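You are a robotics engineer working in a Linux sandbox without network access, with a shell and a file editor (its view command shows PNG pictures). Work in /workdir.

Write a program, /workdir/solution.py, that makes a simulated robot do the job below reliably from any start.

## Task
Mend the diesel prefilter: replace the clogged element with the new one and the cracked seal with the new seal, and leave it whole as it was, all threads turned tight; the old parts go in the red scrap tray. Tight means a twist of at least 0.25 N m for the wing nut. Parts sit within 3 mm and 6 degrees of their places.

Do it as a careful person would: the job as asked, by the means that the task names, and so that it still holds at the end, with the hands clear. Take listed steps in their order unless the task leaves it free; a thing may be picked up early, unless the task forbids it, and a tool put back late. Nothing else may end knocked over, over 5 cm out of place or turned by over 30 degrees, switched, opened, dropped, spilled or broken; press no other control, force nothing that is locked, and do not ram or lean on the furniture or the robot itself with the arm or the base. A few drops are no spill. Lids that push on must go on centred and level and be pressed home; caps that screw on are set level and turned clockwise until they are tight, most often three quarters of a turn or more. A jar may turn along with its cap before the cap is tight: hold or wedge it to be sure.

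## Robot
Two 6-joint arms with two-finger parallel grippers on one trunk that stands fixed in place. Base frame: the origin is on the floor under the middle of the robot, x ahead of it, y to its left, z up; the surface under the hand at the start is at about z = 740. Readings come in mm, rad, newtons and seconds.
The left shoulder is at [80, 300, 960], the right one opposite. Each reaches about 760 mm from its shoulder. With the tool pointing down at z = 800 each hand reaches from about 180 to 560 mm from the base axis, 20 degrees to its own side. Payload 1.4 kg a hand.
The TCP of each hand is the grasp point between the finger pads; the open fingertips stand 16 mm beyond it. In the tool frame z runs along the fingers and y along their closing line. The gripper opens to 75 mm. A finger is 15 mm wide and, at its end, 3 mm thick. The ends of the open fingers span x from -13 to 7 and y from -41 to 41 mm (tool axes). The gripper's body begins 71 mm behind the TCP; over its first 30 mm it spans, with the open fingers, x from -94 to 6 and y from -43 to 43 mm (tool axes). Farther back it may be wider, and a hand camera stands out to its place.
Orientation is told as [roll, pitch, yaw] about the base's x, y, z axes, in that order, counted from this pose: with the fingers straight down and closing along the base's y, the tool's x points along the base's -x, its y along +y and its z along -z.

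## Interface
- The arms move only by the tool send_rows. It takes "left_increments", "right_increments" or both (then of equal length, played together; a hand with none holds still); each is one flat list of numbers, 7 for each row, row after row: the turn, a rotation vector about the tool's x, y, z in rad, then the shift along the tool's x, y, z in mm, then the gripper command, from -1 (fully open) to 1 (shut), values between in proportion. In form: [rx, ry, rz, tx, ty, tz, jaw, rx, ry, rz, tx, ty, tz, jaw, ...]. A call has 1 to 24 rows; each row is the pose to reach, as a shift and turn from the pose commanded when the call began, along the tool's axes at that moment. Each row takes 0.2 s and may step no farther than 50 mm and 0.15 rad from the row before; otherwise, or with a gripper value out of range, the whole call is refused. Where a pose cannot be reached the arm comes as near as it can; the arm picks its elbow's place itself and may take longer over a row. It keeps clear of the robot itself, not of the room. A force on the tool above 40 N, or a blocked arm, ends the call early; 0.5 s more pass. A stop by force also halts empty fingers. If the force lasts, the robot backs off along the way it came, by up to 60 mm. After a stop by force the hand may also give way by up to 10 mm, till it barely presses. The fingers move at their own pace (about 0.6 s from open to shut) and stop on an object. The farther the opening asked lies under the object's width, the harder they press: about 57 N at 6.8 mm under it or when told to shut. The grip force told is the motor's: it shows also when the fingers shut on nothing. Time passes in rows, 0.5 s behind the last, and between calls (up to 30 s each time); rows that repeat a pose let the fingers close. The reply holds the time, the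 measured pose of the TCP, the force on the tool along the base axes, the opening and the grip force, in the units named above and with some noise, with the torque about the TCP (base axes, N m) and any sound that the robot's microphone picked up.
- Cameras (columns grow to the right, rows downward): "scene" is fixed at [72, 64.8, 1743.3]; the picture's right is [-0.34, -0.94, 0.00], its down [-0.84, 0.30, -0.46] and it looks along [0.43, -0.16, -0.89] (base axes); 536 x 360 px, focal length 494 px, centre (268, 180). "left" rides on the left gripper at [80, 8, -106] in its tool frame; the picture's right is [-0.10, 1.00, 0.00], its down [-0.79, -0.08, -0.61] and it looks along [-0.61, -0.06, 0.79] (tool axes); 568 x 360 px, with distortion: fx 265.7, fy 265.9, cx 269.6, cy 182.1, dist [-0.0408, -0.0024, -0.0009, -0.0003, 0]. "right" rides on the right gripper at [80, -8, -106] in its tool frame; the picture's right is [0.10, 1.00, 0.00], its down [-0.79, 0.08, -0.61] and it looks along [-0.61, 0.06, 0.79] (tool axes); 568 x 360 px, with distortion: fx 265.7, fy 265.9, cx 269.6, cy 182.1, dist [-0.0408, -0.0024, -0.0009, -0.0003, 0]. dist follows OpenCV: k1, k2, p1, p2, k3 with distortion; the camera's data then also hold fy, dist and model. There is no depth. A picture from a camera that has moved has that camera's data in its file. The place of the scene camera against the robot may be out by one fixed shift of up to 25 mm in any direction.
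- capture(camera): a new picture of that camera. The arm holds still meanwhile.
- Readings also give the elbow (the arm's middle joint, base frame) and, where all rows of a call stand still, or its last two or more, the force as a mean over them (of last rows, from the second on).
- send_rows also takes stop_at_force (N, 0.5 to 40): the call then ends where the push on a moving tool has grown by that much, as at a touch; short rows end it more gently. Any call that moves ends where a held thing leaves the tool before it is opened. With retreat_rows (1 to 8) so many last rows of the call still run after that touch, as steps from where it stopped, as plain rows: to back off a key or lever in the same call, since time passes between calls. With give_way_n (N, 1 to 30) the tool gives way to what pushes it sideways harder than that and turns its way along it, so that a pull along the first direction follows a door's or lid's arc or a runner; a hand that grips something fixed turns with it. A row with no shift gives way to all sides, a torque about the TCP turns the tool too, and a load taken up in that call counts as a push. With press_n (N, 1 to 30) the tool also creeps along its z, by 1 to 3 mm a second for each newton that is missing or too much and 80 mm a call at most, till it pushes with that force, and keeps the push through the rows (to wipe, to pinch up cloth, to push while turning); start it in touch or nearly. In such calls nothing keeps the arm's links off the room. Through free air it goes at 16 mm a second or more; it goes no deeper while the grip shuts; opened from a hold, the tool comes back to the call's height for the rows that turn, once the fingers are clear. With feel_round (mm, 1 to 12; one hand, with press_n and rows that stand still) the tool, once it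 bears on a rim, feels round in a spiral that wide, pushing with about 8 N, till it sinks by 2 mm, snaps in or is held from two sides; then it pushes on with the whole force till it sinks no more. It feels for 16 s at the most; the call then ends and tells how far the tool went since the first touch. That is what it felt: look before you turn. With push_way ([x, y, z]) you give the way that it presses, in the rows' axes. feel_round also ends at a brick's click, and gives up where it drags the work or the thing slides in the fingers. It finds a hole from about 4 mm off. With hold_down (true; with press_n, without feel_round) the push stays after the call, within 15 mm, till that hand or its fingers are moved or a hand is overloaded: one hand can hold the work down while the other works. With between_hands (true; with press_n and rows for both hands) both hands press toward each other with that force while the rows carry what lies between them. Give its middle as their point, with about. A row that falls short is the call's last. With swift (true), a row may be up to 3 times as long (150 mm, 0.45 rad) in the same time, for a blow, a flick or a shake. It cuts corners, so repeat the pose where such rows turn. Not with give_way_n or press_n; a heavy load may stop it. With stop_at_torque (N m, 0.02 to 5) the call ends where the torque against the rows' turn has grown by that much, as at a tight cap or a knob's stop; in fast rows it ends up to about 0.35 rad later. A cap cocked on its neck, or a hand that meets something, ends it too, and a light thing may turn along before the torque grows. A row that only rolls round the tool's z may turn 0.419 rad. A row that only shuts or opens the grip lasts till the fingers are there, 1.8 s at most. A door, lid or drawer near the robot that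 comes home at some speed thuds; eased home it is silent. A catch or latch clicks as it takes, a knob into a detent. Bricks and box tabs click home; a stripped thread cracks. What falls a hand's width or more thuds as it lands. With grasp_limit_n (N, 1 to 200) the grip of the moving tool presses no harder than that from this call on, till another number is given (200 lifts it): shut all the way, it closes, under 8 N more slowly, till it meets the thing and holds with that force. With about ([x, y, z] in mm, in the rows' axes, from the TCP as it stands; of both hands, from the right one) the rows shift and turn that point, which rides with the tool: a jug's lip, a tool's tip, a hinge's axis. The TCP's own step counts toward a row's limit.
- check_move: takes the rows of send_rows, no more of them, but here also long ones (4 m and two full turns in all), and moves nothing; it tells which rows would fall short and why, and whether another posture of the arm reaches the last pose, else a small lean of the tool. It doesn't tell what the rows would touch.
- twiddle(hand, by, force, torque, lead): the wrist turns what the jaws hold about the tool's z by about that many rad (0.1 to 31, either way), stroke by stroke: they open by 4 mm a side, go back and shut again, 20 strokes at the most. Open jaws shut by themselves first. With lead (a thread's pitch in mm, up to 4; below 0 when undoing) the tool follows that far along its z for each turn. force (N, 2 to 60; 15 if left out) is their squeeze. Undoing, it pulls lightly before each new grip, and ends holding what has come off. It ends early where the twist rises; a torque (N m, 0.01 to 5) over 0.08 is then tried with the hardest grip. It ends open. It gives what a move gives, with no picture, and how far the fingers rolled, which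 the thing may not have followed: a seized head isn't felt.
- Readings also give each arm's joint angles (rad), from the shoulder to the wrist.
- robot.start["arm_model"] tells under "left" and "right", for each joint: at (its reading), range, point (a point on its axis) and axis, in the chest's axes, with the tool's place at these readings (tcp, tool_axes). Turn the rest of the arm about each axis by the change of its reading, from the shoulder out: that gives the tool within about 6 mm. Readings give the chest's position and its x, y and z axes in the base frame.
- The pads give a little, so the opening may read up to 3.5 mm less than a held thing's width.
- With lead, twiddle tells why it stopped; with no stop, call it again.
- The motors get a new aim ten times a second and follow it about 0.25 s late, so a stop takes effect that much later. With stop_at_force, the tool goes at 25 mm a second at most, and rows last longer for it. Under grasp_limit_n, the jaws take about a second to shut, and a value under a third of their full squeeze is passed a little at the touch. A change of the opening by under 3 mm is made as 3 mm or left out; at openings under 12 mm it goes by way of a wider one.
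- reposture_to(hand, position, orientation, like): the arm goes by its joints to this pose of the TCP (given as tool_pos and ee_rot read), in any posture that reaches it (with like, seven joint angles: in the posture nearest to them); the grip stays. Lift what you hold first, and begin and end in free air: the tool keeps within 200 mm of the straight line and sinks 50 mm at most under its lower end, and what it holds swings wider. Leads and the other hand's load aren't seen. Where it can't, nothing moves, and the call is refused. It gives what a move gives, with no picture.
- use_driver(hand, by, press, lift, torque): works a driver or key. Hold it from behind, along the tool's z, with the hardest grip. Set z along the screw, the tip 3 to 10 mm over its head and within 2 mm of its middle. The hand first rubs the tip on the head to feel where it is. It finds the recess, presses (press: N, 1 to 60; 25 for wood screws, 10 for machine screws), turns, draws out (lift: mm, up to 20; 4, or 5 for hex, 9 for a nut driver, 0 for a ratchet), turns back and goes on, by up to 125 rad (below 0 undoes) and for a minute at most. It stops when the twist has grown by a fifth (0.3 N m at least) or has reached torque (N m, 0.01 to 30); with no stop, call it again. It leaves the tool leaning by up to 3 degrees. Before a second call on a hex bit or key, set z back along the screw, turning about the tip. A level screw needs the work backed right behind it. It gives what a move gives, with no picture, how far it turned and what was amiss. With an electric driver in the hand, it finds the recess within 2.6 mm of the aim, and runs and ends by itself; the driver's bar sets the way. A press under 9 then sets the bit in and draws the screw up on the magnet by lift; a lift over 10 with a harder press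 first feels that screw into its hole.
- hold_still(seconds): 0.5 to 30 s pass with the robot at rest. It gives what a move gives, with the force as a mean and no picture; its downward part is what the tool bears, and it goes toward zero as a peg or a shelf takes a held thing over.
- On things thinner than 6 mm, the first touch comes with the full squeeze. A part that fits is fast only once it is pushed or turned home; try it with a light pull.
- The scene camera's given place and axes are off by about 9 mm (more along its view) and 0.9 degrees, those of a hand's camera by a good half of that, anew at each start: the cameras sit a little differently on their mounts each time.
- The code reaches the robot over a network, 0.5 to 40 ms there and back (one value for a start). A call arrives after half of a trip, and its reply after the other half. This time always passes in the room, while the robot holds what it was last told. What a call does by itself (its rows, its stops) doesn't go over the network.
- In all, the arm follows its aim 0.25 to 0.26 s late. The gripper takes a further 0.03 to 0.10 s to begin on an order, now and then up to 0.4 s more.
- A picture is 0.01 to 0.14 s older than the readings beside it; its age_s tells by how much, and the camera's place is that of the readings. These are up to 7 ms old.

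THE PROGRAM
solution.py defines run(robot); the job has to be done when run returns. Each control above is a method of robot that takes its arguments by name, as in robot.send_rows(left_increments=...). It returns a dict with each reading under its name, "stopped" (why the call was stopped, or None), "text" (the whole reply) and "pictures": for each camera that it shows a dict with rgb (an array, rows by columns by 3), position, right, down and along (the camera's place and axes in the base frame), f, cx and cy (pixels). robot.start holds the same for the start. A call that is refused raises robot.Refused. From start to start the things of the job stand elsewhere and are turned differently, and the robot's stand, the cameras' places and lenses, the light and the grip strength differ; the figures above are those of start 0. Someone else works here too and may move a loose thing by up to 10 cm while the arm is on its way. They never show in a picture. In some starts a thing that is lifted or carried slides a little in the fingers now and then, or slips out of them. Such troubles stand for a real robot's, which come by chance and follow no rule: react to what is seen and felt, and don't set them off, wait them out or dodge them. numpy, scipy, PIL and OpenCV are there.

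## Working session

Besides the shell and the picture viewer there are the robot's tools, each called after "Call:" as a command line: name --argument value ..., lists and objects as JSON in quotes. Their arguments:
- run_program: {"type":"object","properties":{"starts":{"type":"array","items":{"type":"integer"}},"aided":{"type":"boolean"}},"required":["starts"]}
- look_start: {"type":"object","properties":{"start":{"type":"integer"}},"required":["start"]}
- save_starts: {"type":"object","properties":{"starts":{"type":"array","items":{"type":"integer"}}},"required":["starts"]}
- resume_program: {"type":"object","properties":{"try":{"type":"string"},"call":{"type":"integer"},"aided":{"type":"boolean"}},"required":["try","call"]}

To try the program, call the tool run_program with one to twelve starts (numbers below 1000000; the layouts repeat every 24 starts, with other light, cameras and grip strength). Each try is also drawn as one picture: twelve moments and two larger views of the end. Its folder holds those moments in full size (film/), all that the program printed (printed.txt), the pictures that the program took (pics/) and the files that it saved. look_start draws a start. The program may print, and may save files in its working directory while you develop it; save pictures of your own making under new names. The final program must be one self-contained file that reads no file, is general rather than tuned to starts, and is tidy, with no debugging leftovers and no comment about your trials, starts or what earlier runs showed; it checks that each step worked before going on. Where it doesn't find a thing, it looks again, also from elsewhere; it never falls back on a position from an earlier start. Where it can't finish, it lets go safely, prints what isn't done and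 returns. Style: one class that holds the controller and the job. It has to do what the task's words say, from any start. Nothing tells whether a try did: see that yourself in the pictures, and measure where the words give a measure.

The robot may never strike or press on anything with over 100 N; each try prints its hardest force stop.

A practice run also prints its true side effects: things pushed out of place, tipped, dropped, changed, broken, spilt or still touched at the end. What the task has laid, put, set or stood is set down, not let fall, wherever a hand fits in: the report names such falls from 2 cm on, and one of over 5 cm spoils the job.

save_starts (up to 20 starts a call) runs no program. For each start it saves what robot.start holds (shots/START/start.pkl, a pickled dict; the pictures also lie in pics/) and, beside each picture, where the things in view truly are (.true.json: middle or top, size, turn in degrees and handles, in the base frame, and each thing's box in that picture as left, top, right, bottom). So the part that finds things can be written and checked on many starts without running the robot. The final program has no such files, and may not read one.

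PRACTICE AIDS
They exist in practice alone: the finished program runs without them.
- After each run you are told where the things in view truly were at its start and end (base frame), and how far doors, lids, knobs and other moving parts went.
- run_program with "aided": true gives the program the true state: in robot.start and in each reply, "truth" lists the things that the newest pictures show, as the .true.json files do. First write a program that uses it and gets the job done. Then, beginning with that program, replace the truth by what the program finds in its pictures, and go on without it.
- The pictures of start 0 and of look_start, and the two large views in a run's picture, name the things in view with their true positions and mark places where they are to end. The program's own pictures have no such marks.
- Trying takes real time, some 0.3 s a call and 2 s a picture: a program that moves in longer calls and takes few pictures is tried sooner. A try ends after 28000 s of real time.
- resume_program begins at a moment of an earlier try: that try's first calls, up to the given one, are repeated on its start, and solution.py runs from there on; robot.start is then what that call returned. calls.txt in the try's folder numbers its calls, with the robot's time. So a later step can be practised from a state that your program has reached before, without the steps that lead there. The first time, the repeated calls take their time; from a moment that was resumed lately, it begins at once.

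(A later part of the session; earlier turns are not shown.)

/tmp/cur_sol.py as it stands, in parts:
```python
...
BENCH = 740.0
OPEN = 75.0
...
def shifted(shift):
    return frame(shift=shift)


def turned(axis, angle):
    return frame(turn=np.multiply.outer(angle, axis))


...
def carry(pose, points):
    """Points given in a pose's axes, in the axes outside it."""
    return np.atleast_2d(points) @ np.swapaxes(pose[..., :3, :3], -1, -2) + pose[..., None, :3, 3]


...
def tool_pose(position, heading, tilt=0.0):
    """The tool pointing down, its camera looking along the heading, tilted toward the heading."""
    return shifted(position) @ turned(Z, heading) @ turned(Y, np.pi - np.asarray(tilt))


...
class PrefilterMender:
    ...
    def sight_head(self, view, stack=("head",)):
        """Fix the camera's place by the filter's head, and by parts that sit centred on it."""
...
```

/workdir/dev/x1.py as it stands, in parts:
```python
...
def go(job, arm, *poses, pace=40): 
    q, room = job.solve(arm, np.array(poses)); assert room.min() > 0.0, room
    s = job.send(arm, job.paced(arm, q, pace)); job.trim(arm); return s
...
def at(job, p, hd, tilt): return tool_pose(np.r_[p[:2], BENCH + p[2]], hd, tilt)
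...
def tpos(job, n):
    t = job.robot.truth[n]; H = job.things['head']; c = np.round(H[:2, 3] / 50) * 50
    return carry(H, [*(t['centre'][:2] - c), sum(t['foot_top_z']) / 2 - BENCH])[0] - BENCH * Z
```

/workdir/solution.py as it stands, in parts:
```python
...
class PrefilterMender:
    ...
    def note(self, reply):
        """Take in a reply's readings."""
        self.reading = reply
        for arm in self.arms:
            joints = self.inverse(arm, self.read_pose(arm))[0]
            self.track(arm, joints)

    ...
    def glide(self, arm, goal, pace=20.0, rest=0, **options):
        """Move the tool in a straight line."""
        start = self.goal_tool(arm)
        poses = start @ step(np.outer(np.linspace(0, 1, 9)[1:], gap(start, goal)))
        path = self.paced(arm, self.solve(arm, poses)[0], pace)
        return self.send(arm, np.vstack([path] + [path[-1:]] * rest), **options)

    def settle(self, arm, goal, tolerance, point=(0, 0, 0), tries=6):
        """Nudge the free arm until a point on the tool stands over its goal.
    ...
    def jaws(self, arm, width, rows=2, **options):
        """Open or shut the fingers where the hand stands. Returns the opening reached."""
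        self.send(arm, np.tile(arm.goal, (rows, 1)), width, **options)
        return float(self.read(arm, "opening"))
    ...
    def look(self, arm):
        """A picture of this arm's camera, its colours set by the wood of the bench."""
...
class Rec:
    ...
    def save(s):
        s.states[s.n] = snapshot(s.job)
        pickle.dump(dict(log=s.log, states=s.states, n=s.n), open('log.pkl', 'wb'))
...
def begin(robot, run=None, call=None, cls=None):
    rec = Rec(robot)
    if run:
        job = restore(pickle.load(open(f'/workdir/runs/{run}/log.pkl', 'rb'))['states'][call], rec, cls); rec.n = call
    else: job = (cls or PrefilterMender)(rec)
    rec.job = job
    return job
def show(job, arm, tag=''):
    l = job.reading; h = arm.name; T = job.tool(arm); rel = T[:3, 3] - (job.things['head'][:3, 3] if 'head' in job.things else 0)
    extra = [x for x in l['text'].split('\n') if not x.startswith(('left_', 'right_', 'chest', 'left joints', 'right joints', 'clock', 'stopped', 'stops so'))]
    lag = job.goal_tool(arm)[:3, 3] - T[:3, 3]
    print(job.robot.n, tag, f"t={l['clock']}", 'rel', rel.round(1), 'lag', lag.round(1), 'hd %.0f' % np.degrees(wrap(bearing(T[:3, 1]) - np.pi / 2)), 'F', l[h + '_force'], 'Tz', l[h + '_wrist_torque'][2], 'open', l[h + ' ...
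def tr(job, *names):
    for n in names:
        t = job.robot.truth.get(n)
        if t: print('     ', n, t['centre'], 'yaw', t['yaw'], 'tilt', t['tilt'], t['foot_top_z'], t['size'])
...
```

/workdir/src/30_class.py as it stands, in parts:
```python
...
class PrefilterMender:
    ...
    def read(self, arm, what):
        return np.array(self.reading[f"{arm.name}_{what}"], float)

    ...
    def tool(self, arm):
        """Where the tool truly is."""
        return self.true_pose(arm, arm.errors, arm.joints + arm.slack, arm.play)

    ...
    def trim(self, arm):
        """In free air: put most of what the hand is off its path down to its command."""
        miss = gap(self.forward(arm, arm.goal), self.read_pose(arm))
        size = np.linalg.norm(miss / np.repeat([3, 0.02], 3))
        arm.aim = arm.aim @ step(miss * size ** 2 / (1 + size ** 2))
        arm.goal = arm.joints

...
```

Call:
resume_program --try "013_start16" --call 196 --aided true

```text
start 16: the program ran to its end; ended at 368 s after 68 calls; force stops 1, the hardest at 42 N; side effects: pf rest is still touched; pf seal is still touched; picture: runs/016_start16/film.png
truly, at the start (base frame, mm): new seal middle [362.0, -267.0, 755.0], turned -73.0 degrees; new element middle [391.0, -376.0, 770.0], turned 51.0 degrees; element collar middle [400.0, -100.0, 872.0], turned -90.0 degrees; filter bowl middle [400.0, -100.0, 842.0], turned -90.0 degrees; wing nut middle [400.0, -100.0, 899.0], turned -90.0 degrees; clogged element middle [400.0, -100.0, 833.0], turned -90.0 degrees; cracked seal middle [400.0, -100.0, 793.0], turned -90.0 degrees; scrap top [400.0, 170.0, 744.0], turned -90.0 degrees; seal rest middle [362.0, -267.0, 746.0], turned -73.0 degrees; red scrap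 tray middle [400.0, 170.0, 755.0], turned -90.0 degrees; leaflet middle [626.0, 26.0, 873.0], turned -86.0 degrees
truly, at the end (base frame, mm): new seal middle [363.0, -267.0, 759.0], turned -81.0 degrees; new element middle [391.0, -376.0, 770.0], turned 51.0 degrees; element collar middle [303.0, -130.0, 749.0], turned -106.0 degrees; filter bowl middle [258.0, -210.0, 786.0], turned -77.0 degrees; wing nut middle [298.0, -58.0, 752.0], turned 142.0 degrees; clogged element middle [479.0, -249.0, 770.0], turned -119.0 degrees; cracked seal middle [405.0, -110.0, 799.0], turned -114.0 degrees; seal rest middle [360.0, -267.0, 746.0], turned -84.0 degrees; red scrap tray middle [400.0, 170.0, 755.0], turned -90.0 degrees; leaflet middle [626.0, 26.0, 873.0], turned -86.0 degrees
n 7.7 58.0  
221 up t=307.8 rel [ -0.9  -0.3 156.6] lag [ 1.   0.1 23.5] hd 113 F [-4.7, -3.5, -13.7] Tz 0.04 open 7.5 58.0  
      cracked seal [403.0, -110.0, 799.0] yaw -112.0 tilt 39 [771.0, 827.0] [58.0, 58.0, 6.0]
224 down t=310.3 rel [ -0.3   1.3 147.8] lag [  6.1   1.5 -62.9] hd 113 F [-8.5, -1.2, 28.1] Tz -0.32 open 7.7 57.8  
231 shut 8 t=322.2 rel [ 7.4 -4.6 60.9] lag [-4.7 -5.5 -0.9] hd 106 F [2.8, 3.1, 0.6] Tz -0.13 open 67.8 6.8  
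233 up t=327.9 rel [ -0.8  -0.5 170.6] lag [0.8 0.5 9.4] hd 105 F [-3.8, -2.5, -2.5] Tz -0.04 open 7.2 38.9  
235 up t=329.5 rel [ -0.8  -0.5 170.6] lag [0.8 0.5 9.4] hd 105 F [-4.6, -2.5, -3.2] Tz -0.03 open 7.2 39.2  
      cracked seal [405.0, -110.0, 799.0] yaw -114.0 tilt 36 [773.0, 825.0] [58.0, 58.0, 6.0]
238 down t=332.1 rel [ -1.6   2.1 160.8] lag [  7.4   0.8 -75.9] hd 105 F [-6.9, 7.4, 31.7] Tz -0.23 open 7.5 40.9  
245 shut 2 t=342.8 rel [ -44.2 -166.2   21.7] lag [ 2.1 -0.6  0.4] hd 86 F [0.2, 0.0, 1.0] Tz 0.01 open 38.7 1.3  
246 lifted t=345.9 rel [ -41.4 -164.9   41.8] lag [-1.1 -1.3 -0.2] hd 86 F [-0.2, 0.3, -1.9] Tz -0.02 open 38.7 2.1  
      new seal [363.0, -266.0, 776.0] yaw -74.0 tilt 0 [772.0, 779.0] [58.0, 58.0, 6.0]
249 shut 4 t=348.2 rel [ -43.6 -165.5   22.9] lag [ 1.8 -0.3 -0.5] hd 86 F [-0.1, -0.4, 0.5] Tz 0.02 open 35.4 3.3  
250 lifted t=351.2 rel [ -41.8 -165.    42.2] lag [-0.8 -1.1 -0.6] hd 86 F [0.2, -0.2, -2.1] Tz -0.02 open 35.4 2.5  
      new seal [363.0, -266.0, 775.0] yaw -75.0 tilt 0 [772.0, 778.0] [58.0, 58.0, 6.0]
253 shut 8 t=353.5 rel [ -42.7 -165.5   28.8] lag [ 1.  -0.4 -6.5] hd 86 F [-1.7, 0.2, 4.8] Tz -0.04 open 32.2 5.7  
254 lifted t=356.4 rel [ -41.9 -165.3   43.9] lag [-0.6 -0.9 -2.3] hd 86 F [-1.0, -0.2, -1.6] Tz -0.04 open 32.2 5.3  
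      new seal [363.0, -265.0, 775.0] yaw -75.0 tilt 1 [771.0, 778.0] [58.0, 58.0, 6.0]
257 shut 20 t=358.7 rel [ -41.8 -165.5   28.7] lag [ 0.  -0.2 -6.5] hd 86 F [0.2, 0.5, 5.8] Tz 0.08 open 27.8 16.1  
258 lifted t=362.2 rel [ -41.1 -165.9   43.5] lag [-1.4  0.2 -1.8] hd 86 F [-0.1, -0.2, -0.5] Tz 0.01 open 27.4 16.6  
      new seal [364.0, -265.0, 773.0] yaw -79.0 tilt 1 [770.0, 777.0] [58.0, 58.0, 6.0]
261 shut 200 t=364.5 rel [ -40.8 -166.    29. ] lag [-0.9  0.1 -6.7] hd 86 F [-1.6, -0.1, 5.7] Tz -0.02 open 25.3 56.4  
262 lifted t=367.4 rel [ -41.8 -166.1   43.1] lag [-0.8 -0.3 -1.5] hd 86 F [-0.8, 0.4, -1.1] Tz -0.03 open 25.3 56.9  
      new seal [363.0, -267.0, 773.0] yaw -81.0 tilt 1 [770.0, 776.0] [58.0, 58.0, 6.0]
```

```bash
cd /workdir; cut -c1-190 runs/016_start16/printed.txt | head -14
```

```text
203 shut 2 t=274.7 rel [ 9.4  1.7 59.4] lag [ 0.8 -0.3  0.6] hd 10 F [-0.2, -0.6, 1.0] Tz 0.0 open 57.4 2.7  
205 up t=280.7 rel [ -0.8   0.1 180.5] lag [0. 0. 0.] hd 10 F [-9.1, -4.8, -2.8] Tz 0.06 open 39.7 0.0 stopped in row 16 (right hand): the held thing left the tool; the commanded pose is now
207 up t=282.3 rel [ -0.6  -0.8 180.4] lag [-0.6  1.6  0.2] hd 10 F [-7.9, -3.9, -3.4] Tz -0.06 open 16.5 0.0  
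      cracked seal [404.0, -109.0, 799.0] yaw -70.0 tilt 38 [778.0, 820.0] [58.0, 58.0, 6.0]
210 down t=284.8 rel [  0.9   1.2 169.3] lag [  5.1   1.8 -84.3] hd 10 F [-3.5, -4.9, 29.7] Tz -0.01 open 0.0 24.3  
217 shut 200 t=300.4 rel [ 7.9 -3.5 61.8] lag [-4.1 -6.1 -1.8] hd 119 F [12.9, 10.8, 0.6] Tz -0.6 open 62.1 57.8  
219 up t=306.2 rel [ -0.8  -0.5 156.2] lag [ 0.8  0.5 23.8] hd 113 F [-11.4, -8.9, -14.2] Tz 0.1 open 7.7 58.0  
221 up t=307.8 rel [ -0.9  -0.3 156.6] lag [ 1.   0.1 23.5] hd 113 F [-4.7, -3.5, -13.7] Tz 0.04 open 7.5 58.0  
      cracked seal [403.0, -110.0, 799.0] yaw -112.0 tilt 39 [771.0, 827.0] [58.0, 58.0, 6.0]
224 down t=310.3 rel [ -0.3   1.3 147.8] lag [  6.1   1.5 -62.9] hd 113 F [-8.5, -1.2, 28.1] Tz -0.32 open 7.7 57.8  
231 shut 8 t=322.2 rel [ 7.4 -4.6 60.9] lag [-4.7 -5.5 -0.9] hd 106 F [2.8, 3.1, 0.6] Tz -0.13 open 67.8 6.8  
233 up t=327.9 rel [ -0.8  -0.5 170.6] lag [0.8 0.5 9.4] hd 105 F [-3.8, -2.5, -2.5] Tz -0.04 open 7.2 38.9  
235 up t=329.5 rel [ -0.8  -0.5 170.6] lag [0.8 0.5 9.4] hd 105 F [-4.6, -2.5, -3.2] Tz -0.03 open 7.2 39.2  
      cracked seal [405.0, -110.0, 799.0] yaw -114.0 tilt 36 [773.0, 825.0] [58.0, 58.0, 6.0]
```

```bash
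cd /workdir
cat > dev/e10.py <<'E'
def run(robot):
    job = begin(robot, '012_start16', 176)
    try:
        R, L = job.arms; HP = job.things['head']; H = HP[:3, 3]; h = H[:2]; az = .5
        hd = az + 1.3; t = -.25; f = FORCE
        job.glide(R, at(job, [*h, 56], hd, t), 10); job.settle(R, at(job, [*h, 56], hd, t), 1)
        job.jaws(R, 0, grasp_limit_n=20); job.glide(R, at(job, [*h, 150], hd, t), 15); job.jaws(R, 0, grasp_limit_n=f); show(job, R, f'shut {f}'); job.look(L); tr(job, 'cracked seal')
        job.glide(R, at(job, [*h, 173], hd, t), 40); show(job, R, 'up'); job.look(L); tr(job, 'cracked seal')
        for i in range(4): job.note(job.robot.hold_still(seconds=.5)); show(job, R, 'hold'); job.look(L); tr(job, 'cracked seal')
        job.glide(R, at(job, [*h, 190], hd, t), 40); show(job, R, 'up'); job.look(L); job.look(R); tr(job, 'cracked seal')
    finally: job.robot.save()
E
dev/mk x1.py e10.py; echo "FORCE = 2" >> solution.py
```

```text
(no output)
```

Call:
resume_program --try "012_start16" --call 176 --aided true

```text
start 16: the program ran to its end; ended at 264 s after 20 calls; force stops 0; side effects: pf seal old was dropped, not set down; picture: runs/017_start16/film.png
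truly, at the start (base frame, mm): new seal middle [362.0, -267.0, 755.0], turned -73.0 degrees; new element middle [391.0, -376.0, 770.0], turned 51.0 degrees; element collar middle [400.0, -100.0, 872.0], turned -90.0 degrees; filter bowl middle [400.0, -100.0, 842.0], turned -90.0 degrees; wing nut middle [400.0, -100.0, 899.0], turned -90.0 degrees; clogged element middle [400.0, -100.0, 833.0], turned -90.0 degrees; cracked seal middle [400.0, -100.0, 793.0], turned -90.0 degrees; scrap top [400.0, 170.0, 744.0], turned -90.0 degrees; seal rest middle [362.0, -267.0, 746.0], turned -73.0 degrees; red scrap tray middle [400.0, 170.0, 755.0], turned -90.0 degrees; leaflet middle [626.0, 26.0, 873.0], turned -86.0 degrees
truly, at the end (base frame, mm): new seal middle [362.0, -267.0, 755.0], turned -73.0 degrees; new element middle [391.0, -376.0, 770.0], turned 51.0 degrees; element collar middle [303.0, -130.0, 749.0], turned -106.0 degrees; filter bowl middle [258.0, -210.0, 786.0], turned -77.0 degrees; wing nut middle [298.0, -58.0, 752.0], turned 142.0 degrees; clogged element middle [479.0, -249.0, 770.0], turned -119.0 degrees; cracked seal middle [404.0, -91.0, 799.0], turned -81.0 degrees; scrap top [400.0, 170.0, 744.0], turned -90.0 degrees; red scrap tray middle [400.0, 170.0, 755.0], turned -90.0 degrees; seal rest middle [362.0, -267.0, 746.0], turned -73.0 degrees; leaflet middle [626.0, 26.0, 873.0], turned -86.0 degrees
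182 shut 2 t=257.6 rel [ -0.4   0.8 150.8] lag [-0.5  0.5 -1.2] hd 103 F [-3.8, -3.8, -1.5] Tz -0.03 open 57.0 5.5  
      cracked seal [400.0, -100.0, 888.0] yaw -89.0 tilt 6 [881.0, 894.0] [58.0, 58.0, 6.0]
184 up t=258.9 rel [  0.   -1.  173.4] lag [0. 0. 0.] hd 103 F [-2.2, -3.2, -0.5] Tz 0.03 open 43.8 0.1 stopped in row 1 (right hand): the held thing left the tool; the commanded pose is now the measured one 
      cracked seal [404.0, -91.0, 799.0] yaw -80.0 tilt 39 [772.0, 826.0] [58.0, 58.0, 6.0]
186 hold t=260.0 rel [  0.2  -1.1 173.1] lag [-0.2  0.1  0.4] hd 103 F [-2.7, -1.8, -1.0] Tz -0.07 open 29.0 0.2  
      cracked seal [404.0, -91.0, 799.0] yaw -81.0 tilt 39 [772.0, 826.0] [58.0, 58.0, 6.0]
188 hold t=261.1 rel [ -0.4  -1.  173.2] lag [ 0.7 -0.4  0.3] hd 103 F [-6.5, -5.5, -2.7] Tz 0.04 open 13.9 0.0  
      cracked seal [404.0, -91.0, 799.0] yaw -81.0 tilt 39 [772.0, 826.0] [58.0, 58.0, 6.0]
190 hold t=262.1 rel [ -0.5  -1.3 173. ] lag [0.7 0.1 0.5] hd 103 F [-4.0, -4.1, 0.8] Tz 0.03 open 7.2 50.1  
      cracked seal [404.0, -91.0, 799.0] yaw -81.0 tilt 39 [772.0, 826.0] [58.0, 58.0, 6.0]
192 hold t=263.2 rel [ -0.3  -1.2 173.1] lag [0.4 0.2 0.4] hd 103 F [-2.8, -2.7, 0.7] Tz -0.02 open 7.2 49.1  
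      cracked seal [404.0, -91.0, 799.0] yaw -81.0 tilt 39 [772.0, 826.0] [58.0, 58.0, 6.0]
194 up t=264.0 rel [ -1.4  -0.2 174.3] lag [ 1.4  0.2 15.8] hd 103 F [-9.5, -10.4, -12.0] Tz 0.08 open 7.2 50.4  
      cracked seal [404.0, -91.0, 799.0] yaw -81.0 tilt 39 [772.0, 826.0] [58.0, 58.0, 6.0]
```

```bash
cd /workdir && echo "FORCE = 200" >> solution.py
```

```text
(no output)
```

Call:
resume_program --try "012_start16" --call 176 --aided true

```text
start 16: the program ran to its end; ended at 264 s after 20 calls; force stops 0; side effects: pf seal old was dropped, not set down; picture: runs/018_start16/film.png
truly, at the start (base frame, mm): new seal middle [362.0, -267.0, 755.0], turned -73.0 degrees; new element middle [391.0, -376.0, 770.0], turned 51.0 degrees; element collar middle [400.0, -100.0, 872.0], turned -90.0 degrees; filter bowl middle [400.0, -100.0, 842.0], turned -90.0 degrees; wing nut middle [400.0, -100.0, 899.0], turned -90.0 degrees; clogged element middle [400.0, -100.0, 833.0], turned -90.0 degrees; cracked seal middle [400.0, -100.0, 793.0], turned -90.0 degrees; scrap top [400.0, 170.0, 744.0], turned -90.0 degrees; seal rest middle [362.0, -267.0, 746.0], turned -73.0 degrees; red scrap tray middle [400.0, 170.0, 755.0], turned -90.0 degrees; leaflet middle [626.0, 26.0, 873.0], turned -86.0 degrees
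truly, at the end (base frame, mm): new seal middle [362.0, -267.0, 755.0], turned -73.0 degrees; new element middle [391.0, -376.0, 770.0], turned 51.0 degrees; element collar middle [303.0, -130.0, 749.0], turned -106.0 degrees; filter bowl middle [258.0, -210.0, 786.0], turned -77.0 degrees; wing nut middle [298.0, -58.0, 752.0], turned 142.0 degrees; clogged element middle [479.0, -249.0, 770.0], turned -119.0 degrees; cracked seal middle [409.0, -104.0, 799.0], turned -67.0 degrees; scrap top [400.0, 170.0, 744.0], turned -90.0 degrees; red scrap tray middle [400.0, 170.0, 755.0], turned -90.0 degrees; seal rest middle [362.0, -267.0, 746.0], turned -73.0 degrees; leaflet middle [626.0, 26.0, 873.0], turned -86.0 degrees
182 shut 200 t=257.6 rel [ -0.7   1.2 151. ] lag [-0.2  0.2 -1.4] hd 104 F [-1.3, 0.1, -0.2] Tz 0.01 open 56.2 55.7  
      cracked seal [400.0, -100.0, 887.0] yaw -89.0 tilt 7 [880.0, 895.0] [58.0, 58.0, 6.0]
184 up t=258.9 rel [ -0.5  -1.2 174.2] lag [0. 0. 0.] hd 103 F [-3.7, -2.6, -0.1] Tz -0.03 open 7.0 57.4 stopped in row 1 (right hand): the held thing left the tool; the commanded pose is now the measured one ['heard: thud']
      cracked seal [409.0, -105.0, 799.0] yaw -67.0 tilt 38 [772.0, 827.0] [58.0, 58.0, 6.0]
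186 hold t=260.0 rel [ -0.4  -1.  174.4] lag [ 0.  -0.3 -0.2] hd 103 F [-0.2, 1.1, 1.0] Tz 0.01 open 7.2 58.1  
      cracked seal [409.0, -104.0, 799.0] yaw -67.0 tilt 39 [771.0, 827.0] [58.0, 58.0, 6.0]
188 hold t=261.1 rel [ -0.4  -1.  174.4] lag [ 0.  -0.3 -0.2] hd 103 F [0.4, 1.4, 0.4] Tz -0.02 open 7.2 57.9  
      cracked seal [409.0, -104.0, 799.0] yaw -67.0 tilt 39 [771.0, 827.0] [58.0, 58.0, 6.0]
190 hold t=262.1 rel [ -0.4  -1.  174.4] lag [ 0.  -0.3 -0.2] hd 103 F [1.0, 1.0, 0.5] Tz 0.04 open 7.2 57.9  
      cracked seal [409.0, -104.0, 799.0] yaw -67.0 tilt 39 [771.0, 827.0] [58.0, 58.0, 6.0]
192 hold t=263.2 rel [ -0.4  -1.  174.4] lag [ 0.  -0.3 -0.2] hd 103 F [0.8, 1.3, 0.6] Tz -0.01 open 7.2 57.7  
      cracked seal [409.0, -104.0, 799.0] yaw -67.0 tilt 39 [771.0, 827.0] [58.0, 58.0, 6.0]
194 up t=264.0 rel [ -1.2  -0.5 175.8] lag [ 1.5  0.1 14.5] hd 103 F [-7.2, -8.7, -12.1] Tz 0.12 open 7.2 57.7  
      cracked seal [409.0, -104.0, 799.0] yaw -67.0 tilt 39 [771.0, 827.0] [58.0, 58.0, 6.0]
```

```bash
cd /workdir
cat > dev/e10.py <<'E'
def run(robot):
    job = begin(robot, '012_start16', 176)
    try:
        R, L = job.arms; HP = job.things['head']; H = HP[:3, 3]; h = H[:2]; az = .5
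        hd = az + 1.3; t = -.25; y = np.array([-np.sin(hd), np.cos(hd)])
        def tip(p, z, t): return at(job, [*p, z], hd, t) @ shifted([3, 0, -16])
        job.glide(R, at(job, [*h, 58], hd, t), 10); job.settle(R, at(job, [*h, 58], hd, t), 1)
        job.jaws(R, 0, grasp_limit_n=40); T0 = job.tool(R); job.glide(R, shifted(Z * 30) @ T0, 15); show(job, R, 'off'); job.look(L); tr(job, 'cracked seal')
        for off in (0, 4):
            job.settle(R, shifted([*(-off * y), 17]) @ T0, .6); job.glide(R, shifted([*(-off * y), 12]) @ T0); show(job, R, 'laid'); job.look(L); tr(job, 'cracked seal')
            job.jaws(R, OPEN); job.look(R); job.look(L); tr(job, 'cracked seal')
            if off == 0: job.jaws(R, 0); job.glide(R, shifted(Z * 30) @ T0, 15)
        job.glide(R, shifted(Z * 40) @ T0); t = -.38; p = h + 22 * y
        job.glide(R, tip(p, 85, t)); job.jaws(R, 16); job.settle(R, tip(p, 76, t), .7); show(job, R, 'above'); job.look(R); job.look(L)
        job.glide(R, tip(p, 61, t), 5); show(job, R, 'down'); job.look(R); job.jaws(R, 0, grasp_limit_n=30); show(job, R, 'wall'); job.look(R); job.look(L); tr(job, 'cracked seal')
        for z in (90, 185): job.glide(R, tip(p + 3 * y, z, t), 15); show(job, R, 'up'); job.look(R); job.look(L); tr(job, 'cracked seal')
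        go(job, L, tool_pose(H + [-20, 330, 200], -1.45, 0.7))
        go(job, R, at(job, [350, 30, 190], 1.5, t)); job.glide(R, at(job, [350, 30, 50], 1.5, t), 35); job.look(R); tr(job, 'cracked seal'); job.glide(R, at(job, [350, 30, 19], 1.5, t), 10); show(job, R, 'seal down')
        job.jaws(R, 20); job.glide(R, at(job, [350, 30, 190], 1.5, t), 35); job.look(R); tr(job, 'cracked seal')
    finally: job.robot.save()
E
dev/mk x1.py e10.py
```

```text
(no output)
```

Call:
resume_program --try "012_start16" --call 176 --aided true

```text
start 16: the program crashed; ended at 281 s after 47 calls; force stops 0; side effects: none; picture: runs/019_start16/film.png
truly, at the start (base frame, mm): new seal middle [362.0, -267.0, 755.0], turned -73.0 degrees; new element middle [391.0, -376.0, 770.0], turned 51.0 degrees; element collar middle [400.0, -100.0, 872.0], turned -90.0 degrees; filter bowl middle [400.0, -100.0, 842.0], turned -90.0 degrees; wing nut middle [400.0, -100.0, 899.0], turned -90.0 degrees; clogged element middle [400.0, -100.0, 833.0], turned -90.0 degrees; cracked seal middle [400.0, -100.0, 793.0], turned -90.0 degrees; scrap top [400.0, 170.0, 744.0], turned -90.0 degrees; seal rest middle [362.0, -267.0, 746.0], turned -73.0 degrees; red scrap tray middle [400.0, 170.0, 755.0], turned -90.0 degrees; leaflet middle [626.0, 26.0, 873.0], turned -86.0 degrees
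truly, at the end (base frame, mm): new seal middle [362.0, -267.0, 755.0], turned -73.0 degrees; element collar middle [303.0, -130.0, 749.0], turned -106.0 degrees; filter bowl middle [258.0, -210.0, 786.0], turned -77.0 degrees; wing nut middle [298.0, -58.0, 752.0], turned 142.0 degrees; clogged element middle [479.0, -249.0, 770.0], turned -119.0 degrees; cracked seal middle [404.0, -100.0, 801.0], turned -90.0 degrees; scrap top [400.0, 170.0, 744.0], turned -90.0 degrees; seal rest middle [362.0, -267.0, 746.0], turned -73.0 degrees; red scrap tray middle [400.0, 170.0, 755.0], turned -90.0 degrees; leaflet middle [626.0, 26.0, 873.0], turned -86.0 degrees
 [400.0, -101.0, 803.0] yaw -90.0 tilt 2 [799.0, 808.0] [58.0, 58.0, 6.0]
196 laid t=265.3 rel [ 4.2 -0.9 72.2] lag [ 0.3  1.4 -2.2] hd 104 F [-3.4, -2.1, 2.7] Tz -0.09 open 56.6 38.9  
      cracked seal [404.0, -100.0, 807.0] yaw -90.0 tilt 2 [802.0, 811.0] [58.0, 58.0, 6.0]
      cracked seal [404.0, -100.0, 801.0] yaw -90.0 tilt 20 [788.0, 814.0] [58.0, 58.0, 6.0]
209 above t=275.8 rel [-2.9 -1.6 99.6] lag [0. 0. 0.] hd 103 F [2.6, 1.3, -0.2] Tz 0.01 open 15.7 0.7  ['right hand out of reach, approached as far as the arm can: row 1 (row 1: the arm would meet the other arm; short by 14.0 mm and 0.052 rad)']
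212 down t=276.6 rel [-2.9 -1.6 99.6] lag [0. 0. 0.] hd 103 F [2.5, 0.8, -0.5] Tz 0.0 open 15.7 0.6  ['right hand out of reach, approached as far as the arm can: row 1 (row 1: the arm would meet the other arm; short by 8.0 mm and 0.017 rad)']
214 wall t=277.8 rel [-1.5 -1.2 99.7] lag [-1.5 -0.4 -0.1] hd 104 F [3.4, 1.9, 0.0] Tz -0.05 open 12.2 28.9  
      cracked seal [404.0, -100.0, 801.0] yaw -90.0 tilt 20 [788.0, 814.0] [58.0, 58.0, 6.0]
217 up t=278.6 rel [-1.5 -1.3 99.6] lag [0. 0. 0.] hd 104 F [4.1, 1.4, -0.3] Tz -0.13 open 12.2 29.0  ['right hand out of reach, approached as far as the arm can: row 1 (row 1: the arm would meet the other arm; short by 14.0 mm and 0.035 rad)']
      cracked seal [404.0, -100.0, 801.0] yaw -90.0 tilt 20 [788.0, 814.0] [58.0, 58.0, 6.0]
220 up t=279.5 rel [-1.5 -1.3 99.6] lag [0. 0. 0.] hd 104 F [3.3, 3.0, 0.2] Tz -0.12 open 12.2 29.1  ['right hand out of reach, approached as far as the arm can: row 1 (row 1: the arm would meet the other arm; short by 19.0 mm and 0.017 rad)']
      cracked seal [404.0, -100.0, 801.0] yaw -90.0 tilt 20 [788.0, 814.0] [58.0, 58.0, 6.0]
Traceback (most recent call last):
  File "solution.py", line 850, in run
    go(job, R, at(job, [350, 30, 190], 1.5, t)); job.glide(R, at(job, [350, 30, 50], 1.5, t), 35); job.look(R); tr(job, 'cracked seal'); job.glide(R, at(job, [350, 30, 19], 1.5, t), 10); show(job, R, 'seal down')
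    ~~^^^^^^^^^^^^^^^^^^^^^^^^^^^^^^^^^^^^^^^^^
  File "solution.py", line 818, in go
    q, room = job.solve(arm, np.array(poses)); assert room.min() > 0.0, room
                                                      ^^^^^^^^^^^^^^^^
AssertionError: [-0.47]
```

```bash
cd /workdir && python3 - <<'E'
s=open('dev/e10.py').read()
s=s.replace("        go(job, L, tool_pose(H + [-20, 330, 200], -1.45, 0.7))\n","").replace("        job.glide(R, at(job, [*h, 58], hd, t), 10); job","        go(job, L, tool_pose(H + [20, 250, 150], -1.6, 0.7))\n        job.glide(R, at(job, [*h, 58], hd, t), 10); job")
s=s.replace("[350, 30,","[450, -330,").replace("], 1.5, t)","], 1.7, t)")
s=s.replace("    finally:","""        p = tpos(job, 'new seal')[:2] + 25.7 * y
        go(job, R, tip(p, 160, t)); job.glide(R, tip(p, 30, t), 35); job.settle(R, tip(p, 30, t), 1); job.look(R); job.glide(R, tip(p, 11, t), 8); job.jaws(R, 0); show(job, R, 'new wall'); job.look(R); tr(job, 'new seal', 'seal rest')
        job.glide(R, tip(p, 185, t), 35); p = h + 25.7 * y; go(job, R, tip(p, 185, t)); job.look(R); tr(job, 'new seal'); job.glide(R, tip(p, 80, t), 20); job.trim(R); job.look(R); tr(job, 'new seal')
        p = carry(job.tool(R), [-3, 0, 16])[0, :2] + h - tpos(job, 'new seal')[:2]; job.settle(R, tip(p, 74, t), .6); job.glide(R, tip(p, 60, t), 5); show(job, R, 'laid'); job.look(R); tr(job, 'new seal')
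        job.jaws(R, 14); job.glide(R, tip(p, 85, t)); job.jaws(R, OPEN); t = -.25; job.glide(R, at(job, [*h, 95], hd, t)); job.look(R); job.look(L); tr(job, 'new seal')
        job.glide(R, at(job, [*h, 68], hd, t), 10); job.settle(R, at(job, [*h, 68], hd, t), .7); job.jaws(R, 0, grasp_limit_n=40); show(job, R, 'diam')
        for z in (62, 54, 46, 38): job.glide(R, at(job, [*h, z], hd, t), 10, rest=2); show(job, R, 'press'); job.look(R); tr(job, 'new seal')
        job.glide(R, job.tool(R)); job.jaws(R, OPEN); job.glide(R, at(job, [*h, 105], hd, t)); job.look(R); job.look(L); tr(job, 'new seal'); job.glide(R, at(job, [*h, 200], hd, t))
    finally:""")
open('dev/e10.py','w').write(s)
E
dev/mk x1.py e10.py
```

```text
(no output)
```

Call:
resume_program --try "012_start16" --call 176 --aided true

```text
start 16: the program ran to its end; ended at 325 s after 94 calls; force stops 2, the hardest at 42 N; side effects: none; picture: runs/020_start16/film.png
truly, at the start (base frame, mm): new seal middle [362.0, -267.0, 755.0], turned -73.0 degrees; new element middle [391.0, -376.0, 770.0], turned 51.0 degrees; element collar middle [400.0, -100.0, 872.0], turned -90.0 degrees; filter bowl middle [400.0, -100.0, 842.0], turned -90.0 degrees; wing nut middle [400.0, -100.0, 899.0], turned -90.0 degrees; clogged element middle [400.0, -100.0, 833.0], turned -90.0 degrees; cracked seal middle [400.0, -100.0, 793.0], turned -90.0 degrees; scrap top [400.0, 170.0, 744.0], turned -90.0 degrees; seal rest middle [362.0, -267.0, 746.0], turned -73.0 degrees; red scrap tray middle [400.0, 170.0, 755.0], turned -90.0 degrees; leaflet middle [626.0, 26.0, 873.0], turned -86.0 degrees
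truly, at the end (base frame, mm): new seal middle [360.0, -261.0, 755.0], turned -57.0 degrees; new element middle [391.0, -376.0, 770.0], turned 51.0 degrees; element collar middle [303.0, -130.0, 749.0], turned -106.0 degrees; filter bowl middle [254.0, -214.0, 786.0], turned -80.0 degrees; wing nut middle [298.0, -58.0, 752.0], turned 142.0 degrees; clogged element middle [479.0, -249.0, 770.0], turned -119.0 degrees; cracked seal middle [410.0, -98.0, 799.0], turned -88.0 degrees; scrap top [400.0, 170.0, 744.0], turned -90.0 degrees; red scrap tray middle [400.0, 170.0, 755.0], turned -90.0 degrees; leaflet middle [626.0, 26.0, 873.0], turned -86.0 degrees; seal rest middle [362.0, -267.0, 746.0], turned -73.0 degrees
as the arm can: row 4 (row 4: joint 4 at its end (1 is at the shoulder); short by 15.0 mm and 0.0 rad)']
      cracked seal [408.0, -98.0, 800.0] yaw -89.0 tilt 34 [778.0, 821.0] [58.0, 58.0, 6.0]
      cracked seal [408.0, -98.0, 800.0] yaw -89.0 tilt 34 [778.0, 821.0] [58.0, 58.0, 6.0]
225 seal down t=286.8 rel [ 2.8 -7.9 97.6] lag [0. 0. 0.] hd 108 F [1.0, 1.2, -1.4] Tz -0.01 open 12.2 28.9 stopped in row 16 (right hand): the force on the tool passed its limit at 42 N (the readings are from after th 
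      cracked seal [408.0, -98.0, 800.0] yaw -89.0 tilt 34 [778.0, 821.0] [58.0, 58.0, 6.0]
233 new wall t=295.6 rel [ -66.4 -169.2   36.3] lag [-1.6  0.4 -9.3] hd 103 F [-1.8, 1.0, 12.8] Tz -0.1 open 0.0 31.1  
      new seal [359.0, -261.0, 756.0] yaw -57.0 tilt 4 [750.0, 762.0] [58.0, 58.0, 6.0]
      seal rest [362.0, -267.0, 746.0] yaw -73.0 tilt 0 [740.0, 752.0] [80.0, 32.0, 12.0]
      new seal [360.0, -261.0, 755.0] yaw -57.0 tilt 0 [752.0, 758.0] [58.0, 58.0, 6.0]
      new seal [360.0, -261.0, 755.0] yaw -57.0 tilt 0 [752.0, 758.0] [58.0, 58.0, 6.0]
246 laid t=306.4 rel [-8.7 39.9 96.1] lag [0. 0. 0.] hd 103 F [-1.1, -2.6, 0.6] Tz 0.06 open 0.0 31.0  ['right hand out of reach, approached as far as the arm can: row 1 (row 1: the arm would meet the other arm; short by 6.0 mm and 0.0 rad)']
      new seal [360.0, -261.0, 755.0] yaw -57.0 tilt 0 [752.0, 758.0] [58.0, 58.0, 6.0]
      new seal [360.0, -261.0, 755.0] yaw -57.0 tilt 0 [752.0, 758.0] [58.0, 58.0, 6.0]
256 diam t=315.0 rel [-0.5 -0.3 66.2] lag [ 0.4  0.4 -0.3] hd 103 F [-1.7, -1.6, -0.2] Tz 0.07 open 51.5 34.7  
257 press t=316.1 rel [-0.1 -0.1 65.7] lag [ 0.   0.2 -3.7] hd 103 F [0.7, 2.9, 3.1] Tz -0.07 open 51.5 35.0  
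      new seal [360.0, -261.0, 755.0] yaw -57.0 tilt 0 [752.0, 758.0] [58.0, 58.0, 6.0]
259 press t=317.3 rel [ 0.  -0.  65.2] lag [ -0.    0.  -11.2] hd 103 F [2.4, 3.6, 7.1] Tz -0.22 open 51.5 34.2  
      new seal [360.0, -261.0, 755.0] yaw -57.0 tilt 0 [752.0, 758.0] [58.0, 58.0, 6.0]
261 press t=318.5 rel [-0.1  0.1 64.9] lag [  0.2  -0.3 -18.9] hd 103 F [3.4, 3.8, 9.8] Tz -0.33 open 51.5 34.5  
      new seal [360.0, -261.0, 755.0] yaw -57.0 tilt 0 [752.0, 758.0] [58.0, 58.0, 6.0]
263 press t=319.7 rel [ 0.1  0.2 64.6] lag [ -0.1  -0.3 -26.6] hd 103 F [1.3, 3.4, 11.5] Tz -0.31 open 51.5 34.9  
      new seal [360.0, -261.0, 755.0] yaw -57.0 tilt 0 [752.0, 758.0] [58.0, 58.0, 6.0]
      new seal [360.0, -261.0, 755.0] yaw -57.0 tilt 0 [752.0, 758.0] [58.0, 58.0, 6.0]
```

```bash
cd /workdir; cut -c1-190 runs/020_start16/printed.txt | head -18
```

```text
181 off t=255.7 rel [ 2.5  1.9 91.2] lag [-2.3 -1.9 -1.7] hd 104 F [5.1, 4.9, -1.4] Tz -0.03 open 56.5 38.4  
      cracked seal [403.0, -97.0, 824.0] yaw -90.0 tilt 1 [820.0, 827.0] [58.0, 58.0, 6.0]
185 laid t=257.9 rel [-0.2 -1.4 71.7] lag [0.7 1.6 0.3] hd 104 F [1.3, 0.6, 1.7] Tz -0.01 open 56.5 38.8  
      cracked seal [400.0, -102.0, 805.0] yaw -90.0 tilt 0 [801.0, 808.0] [58.0, 58.0, 6.0]
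      cracked seal [400.0, -101.0, 803.0] yaw -90.0 tilt 3 [798.0, 808.0] [58.0, 58.0, 6.0]
195 laid t=265.1 rel [ 3.8  0.4 73.2] lag [ 0.7  0.5 -1.2] hd 104 F [-4.4, -2.9, 0.9] Tz -0.04 open 56.5 33.0  
      cracked seal [404.0, -99.0, 807.0] yaw -90.0 tilt 3 [802.0, 813.0] [58.0, 58.0, 6.0]
      cracked seal [408.0, -98.0, 800.0] yaw -89.0 tilt 34 [778.0, 821.0] [58.0, 58.0, 6.0]
208 above t=275.1 rel [-10.8   0.2  97. ] lag [-11.1  -2.3  -5.1] hd 104 F [27.5, 3.6, 6.3] Tz -0.03 open 17.8 11.3  
211 down t=276.5 rel [-10.1  -0.2  95. ] lag [-12.4  -1.6 -18.4] hd 105 F [23.1, 2.3, 12.8] Tz -0.02 open 17.8 10.3  
213 wall t=277.9 rel [-8.7  0.2 95.4] lag [-13.8  -2.  -18.8] hd 105 F [24.2, 1.5, 12.0] Tz -0.22 open 14.2 29.1  
      cracked seal [408.0, -98.0, 800.0] yaw -89.0 tilt 34 [778.0, 821.0] [58.0, 58.0, 6.0]
216 up t=279.4 rel [-7.6  2.6 98.7] lag [-18.   -4.5   7.4] hd 105 F [17.8, -7.2, -2.1] Tz 0.05 open 13.0 25.7  
      cracked seal [408.0, -98.0, 800.0] yaw -89.0 tilt 34 [778.0, 821.0] [58.0, 58.0, 6.0]
219 up t=280.8 rel [ -6.5   2.9 101.3] lag [0. 0. 0.] hd 103 F [15.0, -9.1, -15.8] Tz 0.05 open 11.7 27.1  ['right hand out of reach, approached as far as the arm can: row 4 (row 4: joint 4 
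      cracked seal [408.0, -98.0, 800.0] yaw -89.0 tilt 34 [778.0, 821.0] [58.0, 58.0, 6.0]
      cracked seal [408.0, -98.0, 800.0] yaw -89.0 tilt 34 [778.0, 821.0] [58.0, 58.0, 6.0]
225 seal down t=286.8 rel [ 2.8 -7.9 97.6] lag [0. 0. 0.] hd 108 F [1.0, 1.2, -1.4] Tz -0.01 open 12.2 28.9 stopped in row 16 (right hand): the force on the tool passed its limit at 42 N (th
```

```bash
cd /workdir
cat > dev/e10.py <<'E'
def run(robot):
    job = begin(robot, '012_start16', 176)
    try:
        R, L = job.arms; HP = job.things['head']; H = HP[:3, 3]; h = H[:2]; az = .5
        hd = az + 1.3; t = -.25
        def wall(p, z, b, lean=.65): return shifted([*p[:2], BENCH + z]) @ turned(Z, b) @ shifted(-25.7 * X) @ turned(Y, -lean) @ tool_pose([0, 0, 12.5], np.pi / 2)
        go(job, L, tool_pose(H + [40, 260, 150], -1.7, 0.7))
        job.glide(R, at(job, [*h, 60], hd, t), 10); job.settle(R, at(job, [*h, 60], hd, t), 1)
        job.jaws(R, 0, grasp_limit_n=40); T0 = job.tool(R); job.glide(R, shifted(Z * 30) @ T0, 15)
        job.settle(R, shifted(17 * Z) @ T0, .6); job.glide(R, shifted(11 * Z) @ T0); job.jaws(R, OPEN); job.look(R); tr(job, 'cracked seal')
        job.glide(R, at(job, [*h, 190], hd, t), 30); job.jaws(R, 15); go(job, R, wall(h, 180, az)); job.glide(R, wall(h, 90, az), 30); job.trim(R); print(job.sight_head(job.look(R)))
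        W = wall(h, 63.3, az); job.settle(R, W @ shifted(-12 * Z), .7); show(job, R, 'above')
        job.glide(R, W, 5); show(job, R, 'down'); job.look(R); job.jaws(R, 0, grasp_limit_n=25); show(job, R, 'wall'); job.look(R); job.look(L); tr(job, 'cracked seal')
        for z in (90, 185): job.glide(R, wall(h, z, az), 15); show(job, R, 'up'); job.look(R); job.look(L); tr(job, 'cracked seal')
        p = [500, -340]; go(job, R, wall(p, 180, -.5)); job.glide(R, wall(p, 30, -.5), 35); job.look(R); tr(job, 'cracked seal'); job.glide(R, wall(p, 8, -.5), 10); show(job, R, 'seal down')
        job.jaws(R, 15); job.glide(R, wall(p, 8, -.5) @ shifted(-20 * Z)); job.glide(R, wall(p, 160, -.5), 35); job.look(R); tr(job, 'cracked seal')
        p = tpos(job, 'new seal')[:2]; b = .75; W = wall(p, 15, b)
        go(job, R, wall(p, 160, b)); job.glide(R, W @ shifted(-20 * Z), 35); job.settle(R, W @ shifted(-20 * Z), 1); job.look(R); job.glide(R, W, 8); job.look(R); job.jaws(R, 0); show(job, R, 'new wall'); job.look(R); tr(job, 'new seal', 'seal rest')
        job.glide(R, wall(p, 185, b), 35); go(job, R, wall(h, 185, az)); job.look(R); tr(job, 'new seal')
        if job.read(R, 'opening') < 2: return
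        job.glide(R, wall(h, 80, az), 20); job.trim(R); job.look(R); tr(job, 'new seal')
        d = tpos(job, 'new seal') + BENCH * Z - (job.tool(R) @ np.linalg.inv(wall([0, 0], -BENCH, az)))[:3, 3]; print(d); p = h - d[:2]
        job.settle(R, wall(p, 70 - d[2], az), .6); job.glide(R, wall(p, 61 - d[2], az), 5); show(job, R, 'laid'); job.look(R); tr(job, 'new seal')
        job.jaws(R, 13); job.glide(R, job.tool(R) @ shifted(-25 * Z)); job.look(R); tr(job, 'new seal'); job.glide(R, wall(h, 180, az), 35); job.jaws(R, OPEN); go(job, R, at(job, [*h, 195], hd, t)); job.glide(R, at(job, [*h, 95], hd, t)); job.trim(R); job.look(R); job.look(L); tr(job, 'new seal')
        job.glide(R, at(job, [*h, 70], hd, t), 10); job.settle(R, at(job, [*h, 70], hd, t), .7); job.jaws(R, 0, grasp_limit_n=40); show(job, R, 'diam')
        for z in (62, 54, 46, 38): job.glide(R, at(job, [*h, z], hd, t), 10, rest=2); show(job, R, 'press'); job.look(R); tr(job, 'new seal')
        job.glide(R, job.tool(R)); job.jaws(R, OPEN); job.glide(R, at(job, [*h, 105], hd, t)); job.look(R); job.look(L); tr(job, 'new seal'); job.glide(R, at(job, [*h, 200], hd, t))
    finally: job.robot.save()
E
dev/mk x1.py e10.py
```

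```text
(no output)
```

Call:
resume_program --try "012_start16" --call 176 --aided true

```text
start 16: the program crashed; ended at 283 s after 37 calls; force stops 0; side effects: none; picture: runs/021_start16/film.png
truly, at the start (base frame, mm): new seal middle [362.0, -267.0, 755.0], turned -73.0 degrees; new element middle [391.0, -376.0, 770.0], turned 51.0 degrees; element collar middle [400.0, -100.0, 872.0], turned -90.0 degrees; filter bowl middle [400.0, -100.0, 842.0], turned -90.0 degrees; wing nut middle [400.0, -100.0, 899.0], turned -90.0 degrees; clogged element middle [400.0, -100.0, 833.0], turned -90.0 degrees; cracked seal middle [400.0, -100.0, 793.0], turned -90.0 degrees; scrap top [400.0, 170.0, 744.0], turned -90.0 degrees; seal rest middle [362.0, -267.0, 746.0], turned -73.0 degrees; red scrap tray middle [400.0, 170.0, 755.0], turned -90.0 degrees; leaflet middle [626.0, 26.0, 873.0], turned -86.0 degrees
truly, at the end (base frame, mm): new seal middle [362.0, -267.0, 755.0], turned -73.0 degrees; new element middle [391.0, -376.0, 770.0], turned 51.0 degrees; element collar middle [303.0, -130.0, 749.0], turned -106.0 degrees; filter bowl middle [258.0, -210.0, 786.0], turned -77.0 degrees; wing nut middle [298.0, -58.0, 752.0], turned 142.0 degrees; clogged element middle [488.0, -239.0, 770.0], turned -114.0 degrees; cracked seal middle [521.0, -351.0, 743.0], turned -146.0 degrees; scrap top [400.0, 170.0, 744.0], turned -90.0 degrees; red scrap tray middle [400.0, 170.0, 755.0], turned -90.0 degrees; seal rest middle [362.0, -267.0, 746.0], turned -73.0 degrees; leaflet middle [626.0, 26.0, 873.0], turned -86.0 degrees
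      cracked seal [400.0, -101.0, 804.0] yaw -90.0 tilt 1 [800.0, 807.0] [58.0, 58.0, 6.0]
True
194 above t=268.8 rel [-35.5 -18.9  82.8] lag [ 0.2 -1.2 -0.5] hd 119 F [3.2, 1.9, -0.3] Tz 0.06 open 14.9 0.2  
195 down t=269.9 rel [-29.4 -15.1  73.4] lag [-0.4 -0.1 -0.3] hd 119 F [-2.1, -0.6, 1.5] Tz 0.03 open 14.9 0.1  
197 wall t=271.3 rel [-27.8 -14.2  74.1] lag [-2.1 -0.9 -1. ] hd 119 F [-2.8, 0.2, 1.6] Tz -0.02 open 7.8 39.0  
      cracked seal [400.0, -99.0, 805.0] yaw -87.0 tilt 5 [798.0, 811.0] [58.0, 58.0, 6.0]
200 up t=272.3 rel [-28.4 -16.4 100.8] lag [-1.   0.9 -1. ] hd 119 F [-0.7, 0.3, -2.6] Tz -0.05 open 7.8 38.5  
      cracked seal [400.0, -101.0, 831.0] yaw -87.0 tilt 5 [825.0, 837.0] [58.0, 58.0, 6.0]
203 up t=274.3 rel [-28.6 -15.2 195.7] lag [-0.6 -0.7 -0.7] hd 119 F [-1.2, -1.2, -2.7] Tz 0.04 open 7.8 39.2  
      cracked seal [401.0, -100.0, 926.0] yaw -87.0 tilt 5 [920.0, 932.0] [58.0, 58.0, 6.0]
      cracked seal [513.0, -352.0, 776.0] yaw -144.0 tilt 4 [770.0, 782.0] [58.0, 58.0, 6.0]
209 seal down t=279.6 rel [  93.7 -239.7   44.5] lag [-20.7   2.1 -26.8] hd 58 F [-4.4, -1.5, 10.5] Tz 0.26 open 7.8 38.1  
      cracked seal [521.0, -351.0, 743.0] yaw -146.0 tilt 0 [740.0, 746.0] [58.0, 58.0, 6.0]
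Traceback (most recent call last):
  File "solution.py", line 850, in run
    go(job, R, wall(p, 160, b)); job.glide(R, W @ shifted(-20 * Z), 35); job.settle(R, W @ shifted(-20 * Z), 1); job.look(R); job.glide(R, W, 8); job.look(R); job.jaws(R, 0); show(job, R, 'new wall'); job.look(R); tr(job, 'new seal', 'seal rest')
    ~~^^^^^^^^^^^^^^^^^^^^^^^^^
  File "solution.py", line 818, in go
    q, room = job.solve(arm, np.array(poses)); assert room.min() > 0.0, room
                                                      ^^^^^^^^^^^^^^^^
AssertionError: [-0.35]
```

```bash
cd /workdir; cut -c1-190 runs/021_start16/printed.txt | head -16
```

```text
      cracked seal [400.0, -101.0, 804.0] yaw -90.0 tilt 1 [800.0, 807.0] [58.0, 58.0, 6.0]
True
194 above t=268.8 rel [-35.5 -18.9  82.8] lag [ 0.2 -1.2 -0.5] hd 119 F [3.2, 1.9, -0.3] Tz 0.06 open 14.9 0.2  
195 down t=269.9 rel [-29.4 -15.1  73.4] lag [-0.4 -0.1 -0.3] hd 119 F [-2.1, -0.6, 1.5] Tz 0.03 open 14.9 0.1  
197 wall t=271.3 rel [-27.8 -14.2  74.1] lag [-2.1 -0.9 -1. ] hd 119 F [-2.8, 0.2, 1.6] Tz -0.02 open 7.8 39.0  
      cracked seal [400.0, -99.0, 805.0] yaw -87.0 tilt 5 [798.0, 811.0] [58.0, 58.0, 6.0]
200 up t=272.3 rel [-28.4 -16.4 100.8] lag [-1.   0.9 -1. ] hd 119 F [-0.7, 0.3, -2.6] Tz -0.05 open 7.8 38.5  
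      cracked seal [400.0, -101.0, 831.0] yaw -87.0 tilt 5 [825.0, 837.0] [58.0, 58.0, 6.0]
203 up t=274.3 rel [-28.6 -15.2 195.7] lag [-0.6 -0.7 -0.7] hd 119 F [-1.2, -1.2, -2.7] Tz 0.04 open 7.8 39.2  
      cracked seal [401.0, -100.0, 926.0] yaw -87.0 tilt 5 [920.0, 932.0] [58.0, 58.0, 6.0]
      cracked seal [513.0, -352.0, 776.0] yaw -144.0 tilt 4 [770.0, 782.0] [58.0, 58.0, 6.0]
209 seal down t=279.6 rel [  93.7 -239.7   44.5] lag [-20.7   2.1 -26.8] hd 58 F [-4.4, -1.5, 10.5] Tz 0.26 open 7.8 38.1  
      cracked seal [521.0, -351.0, 743.0] yaw -146.0 tilt 0 [740.0, 746.0] [58.0, 58.0, 6.0]
Traceback (most recent call last):
```

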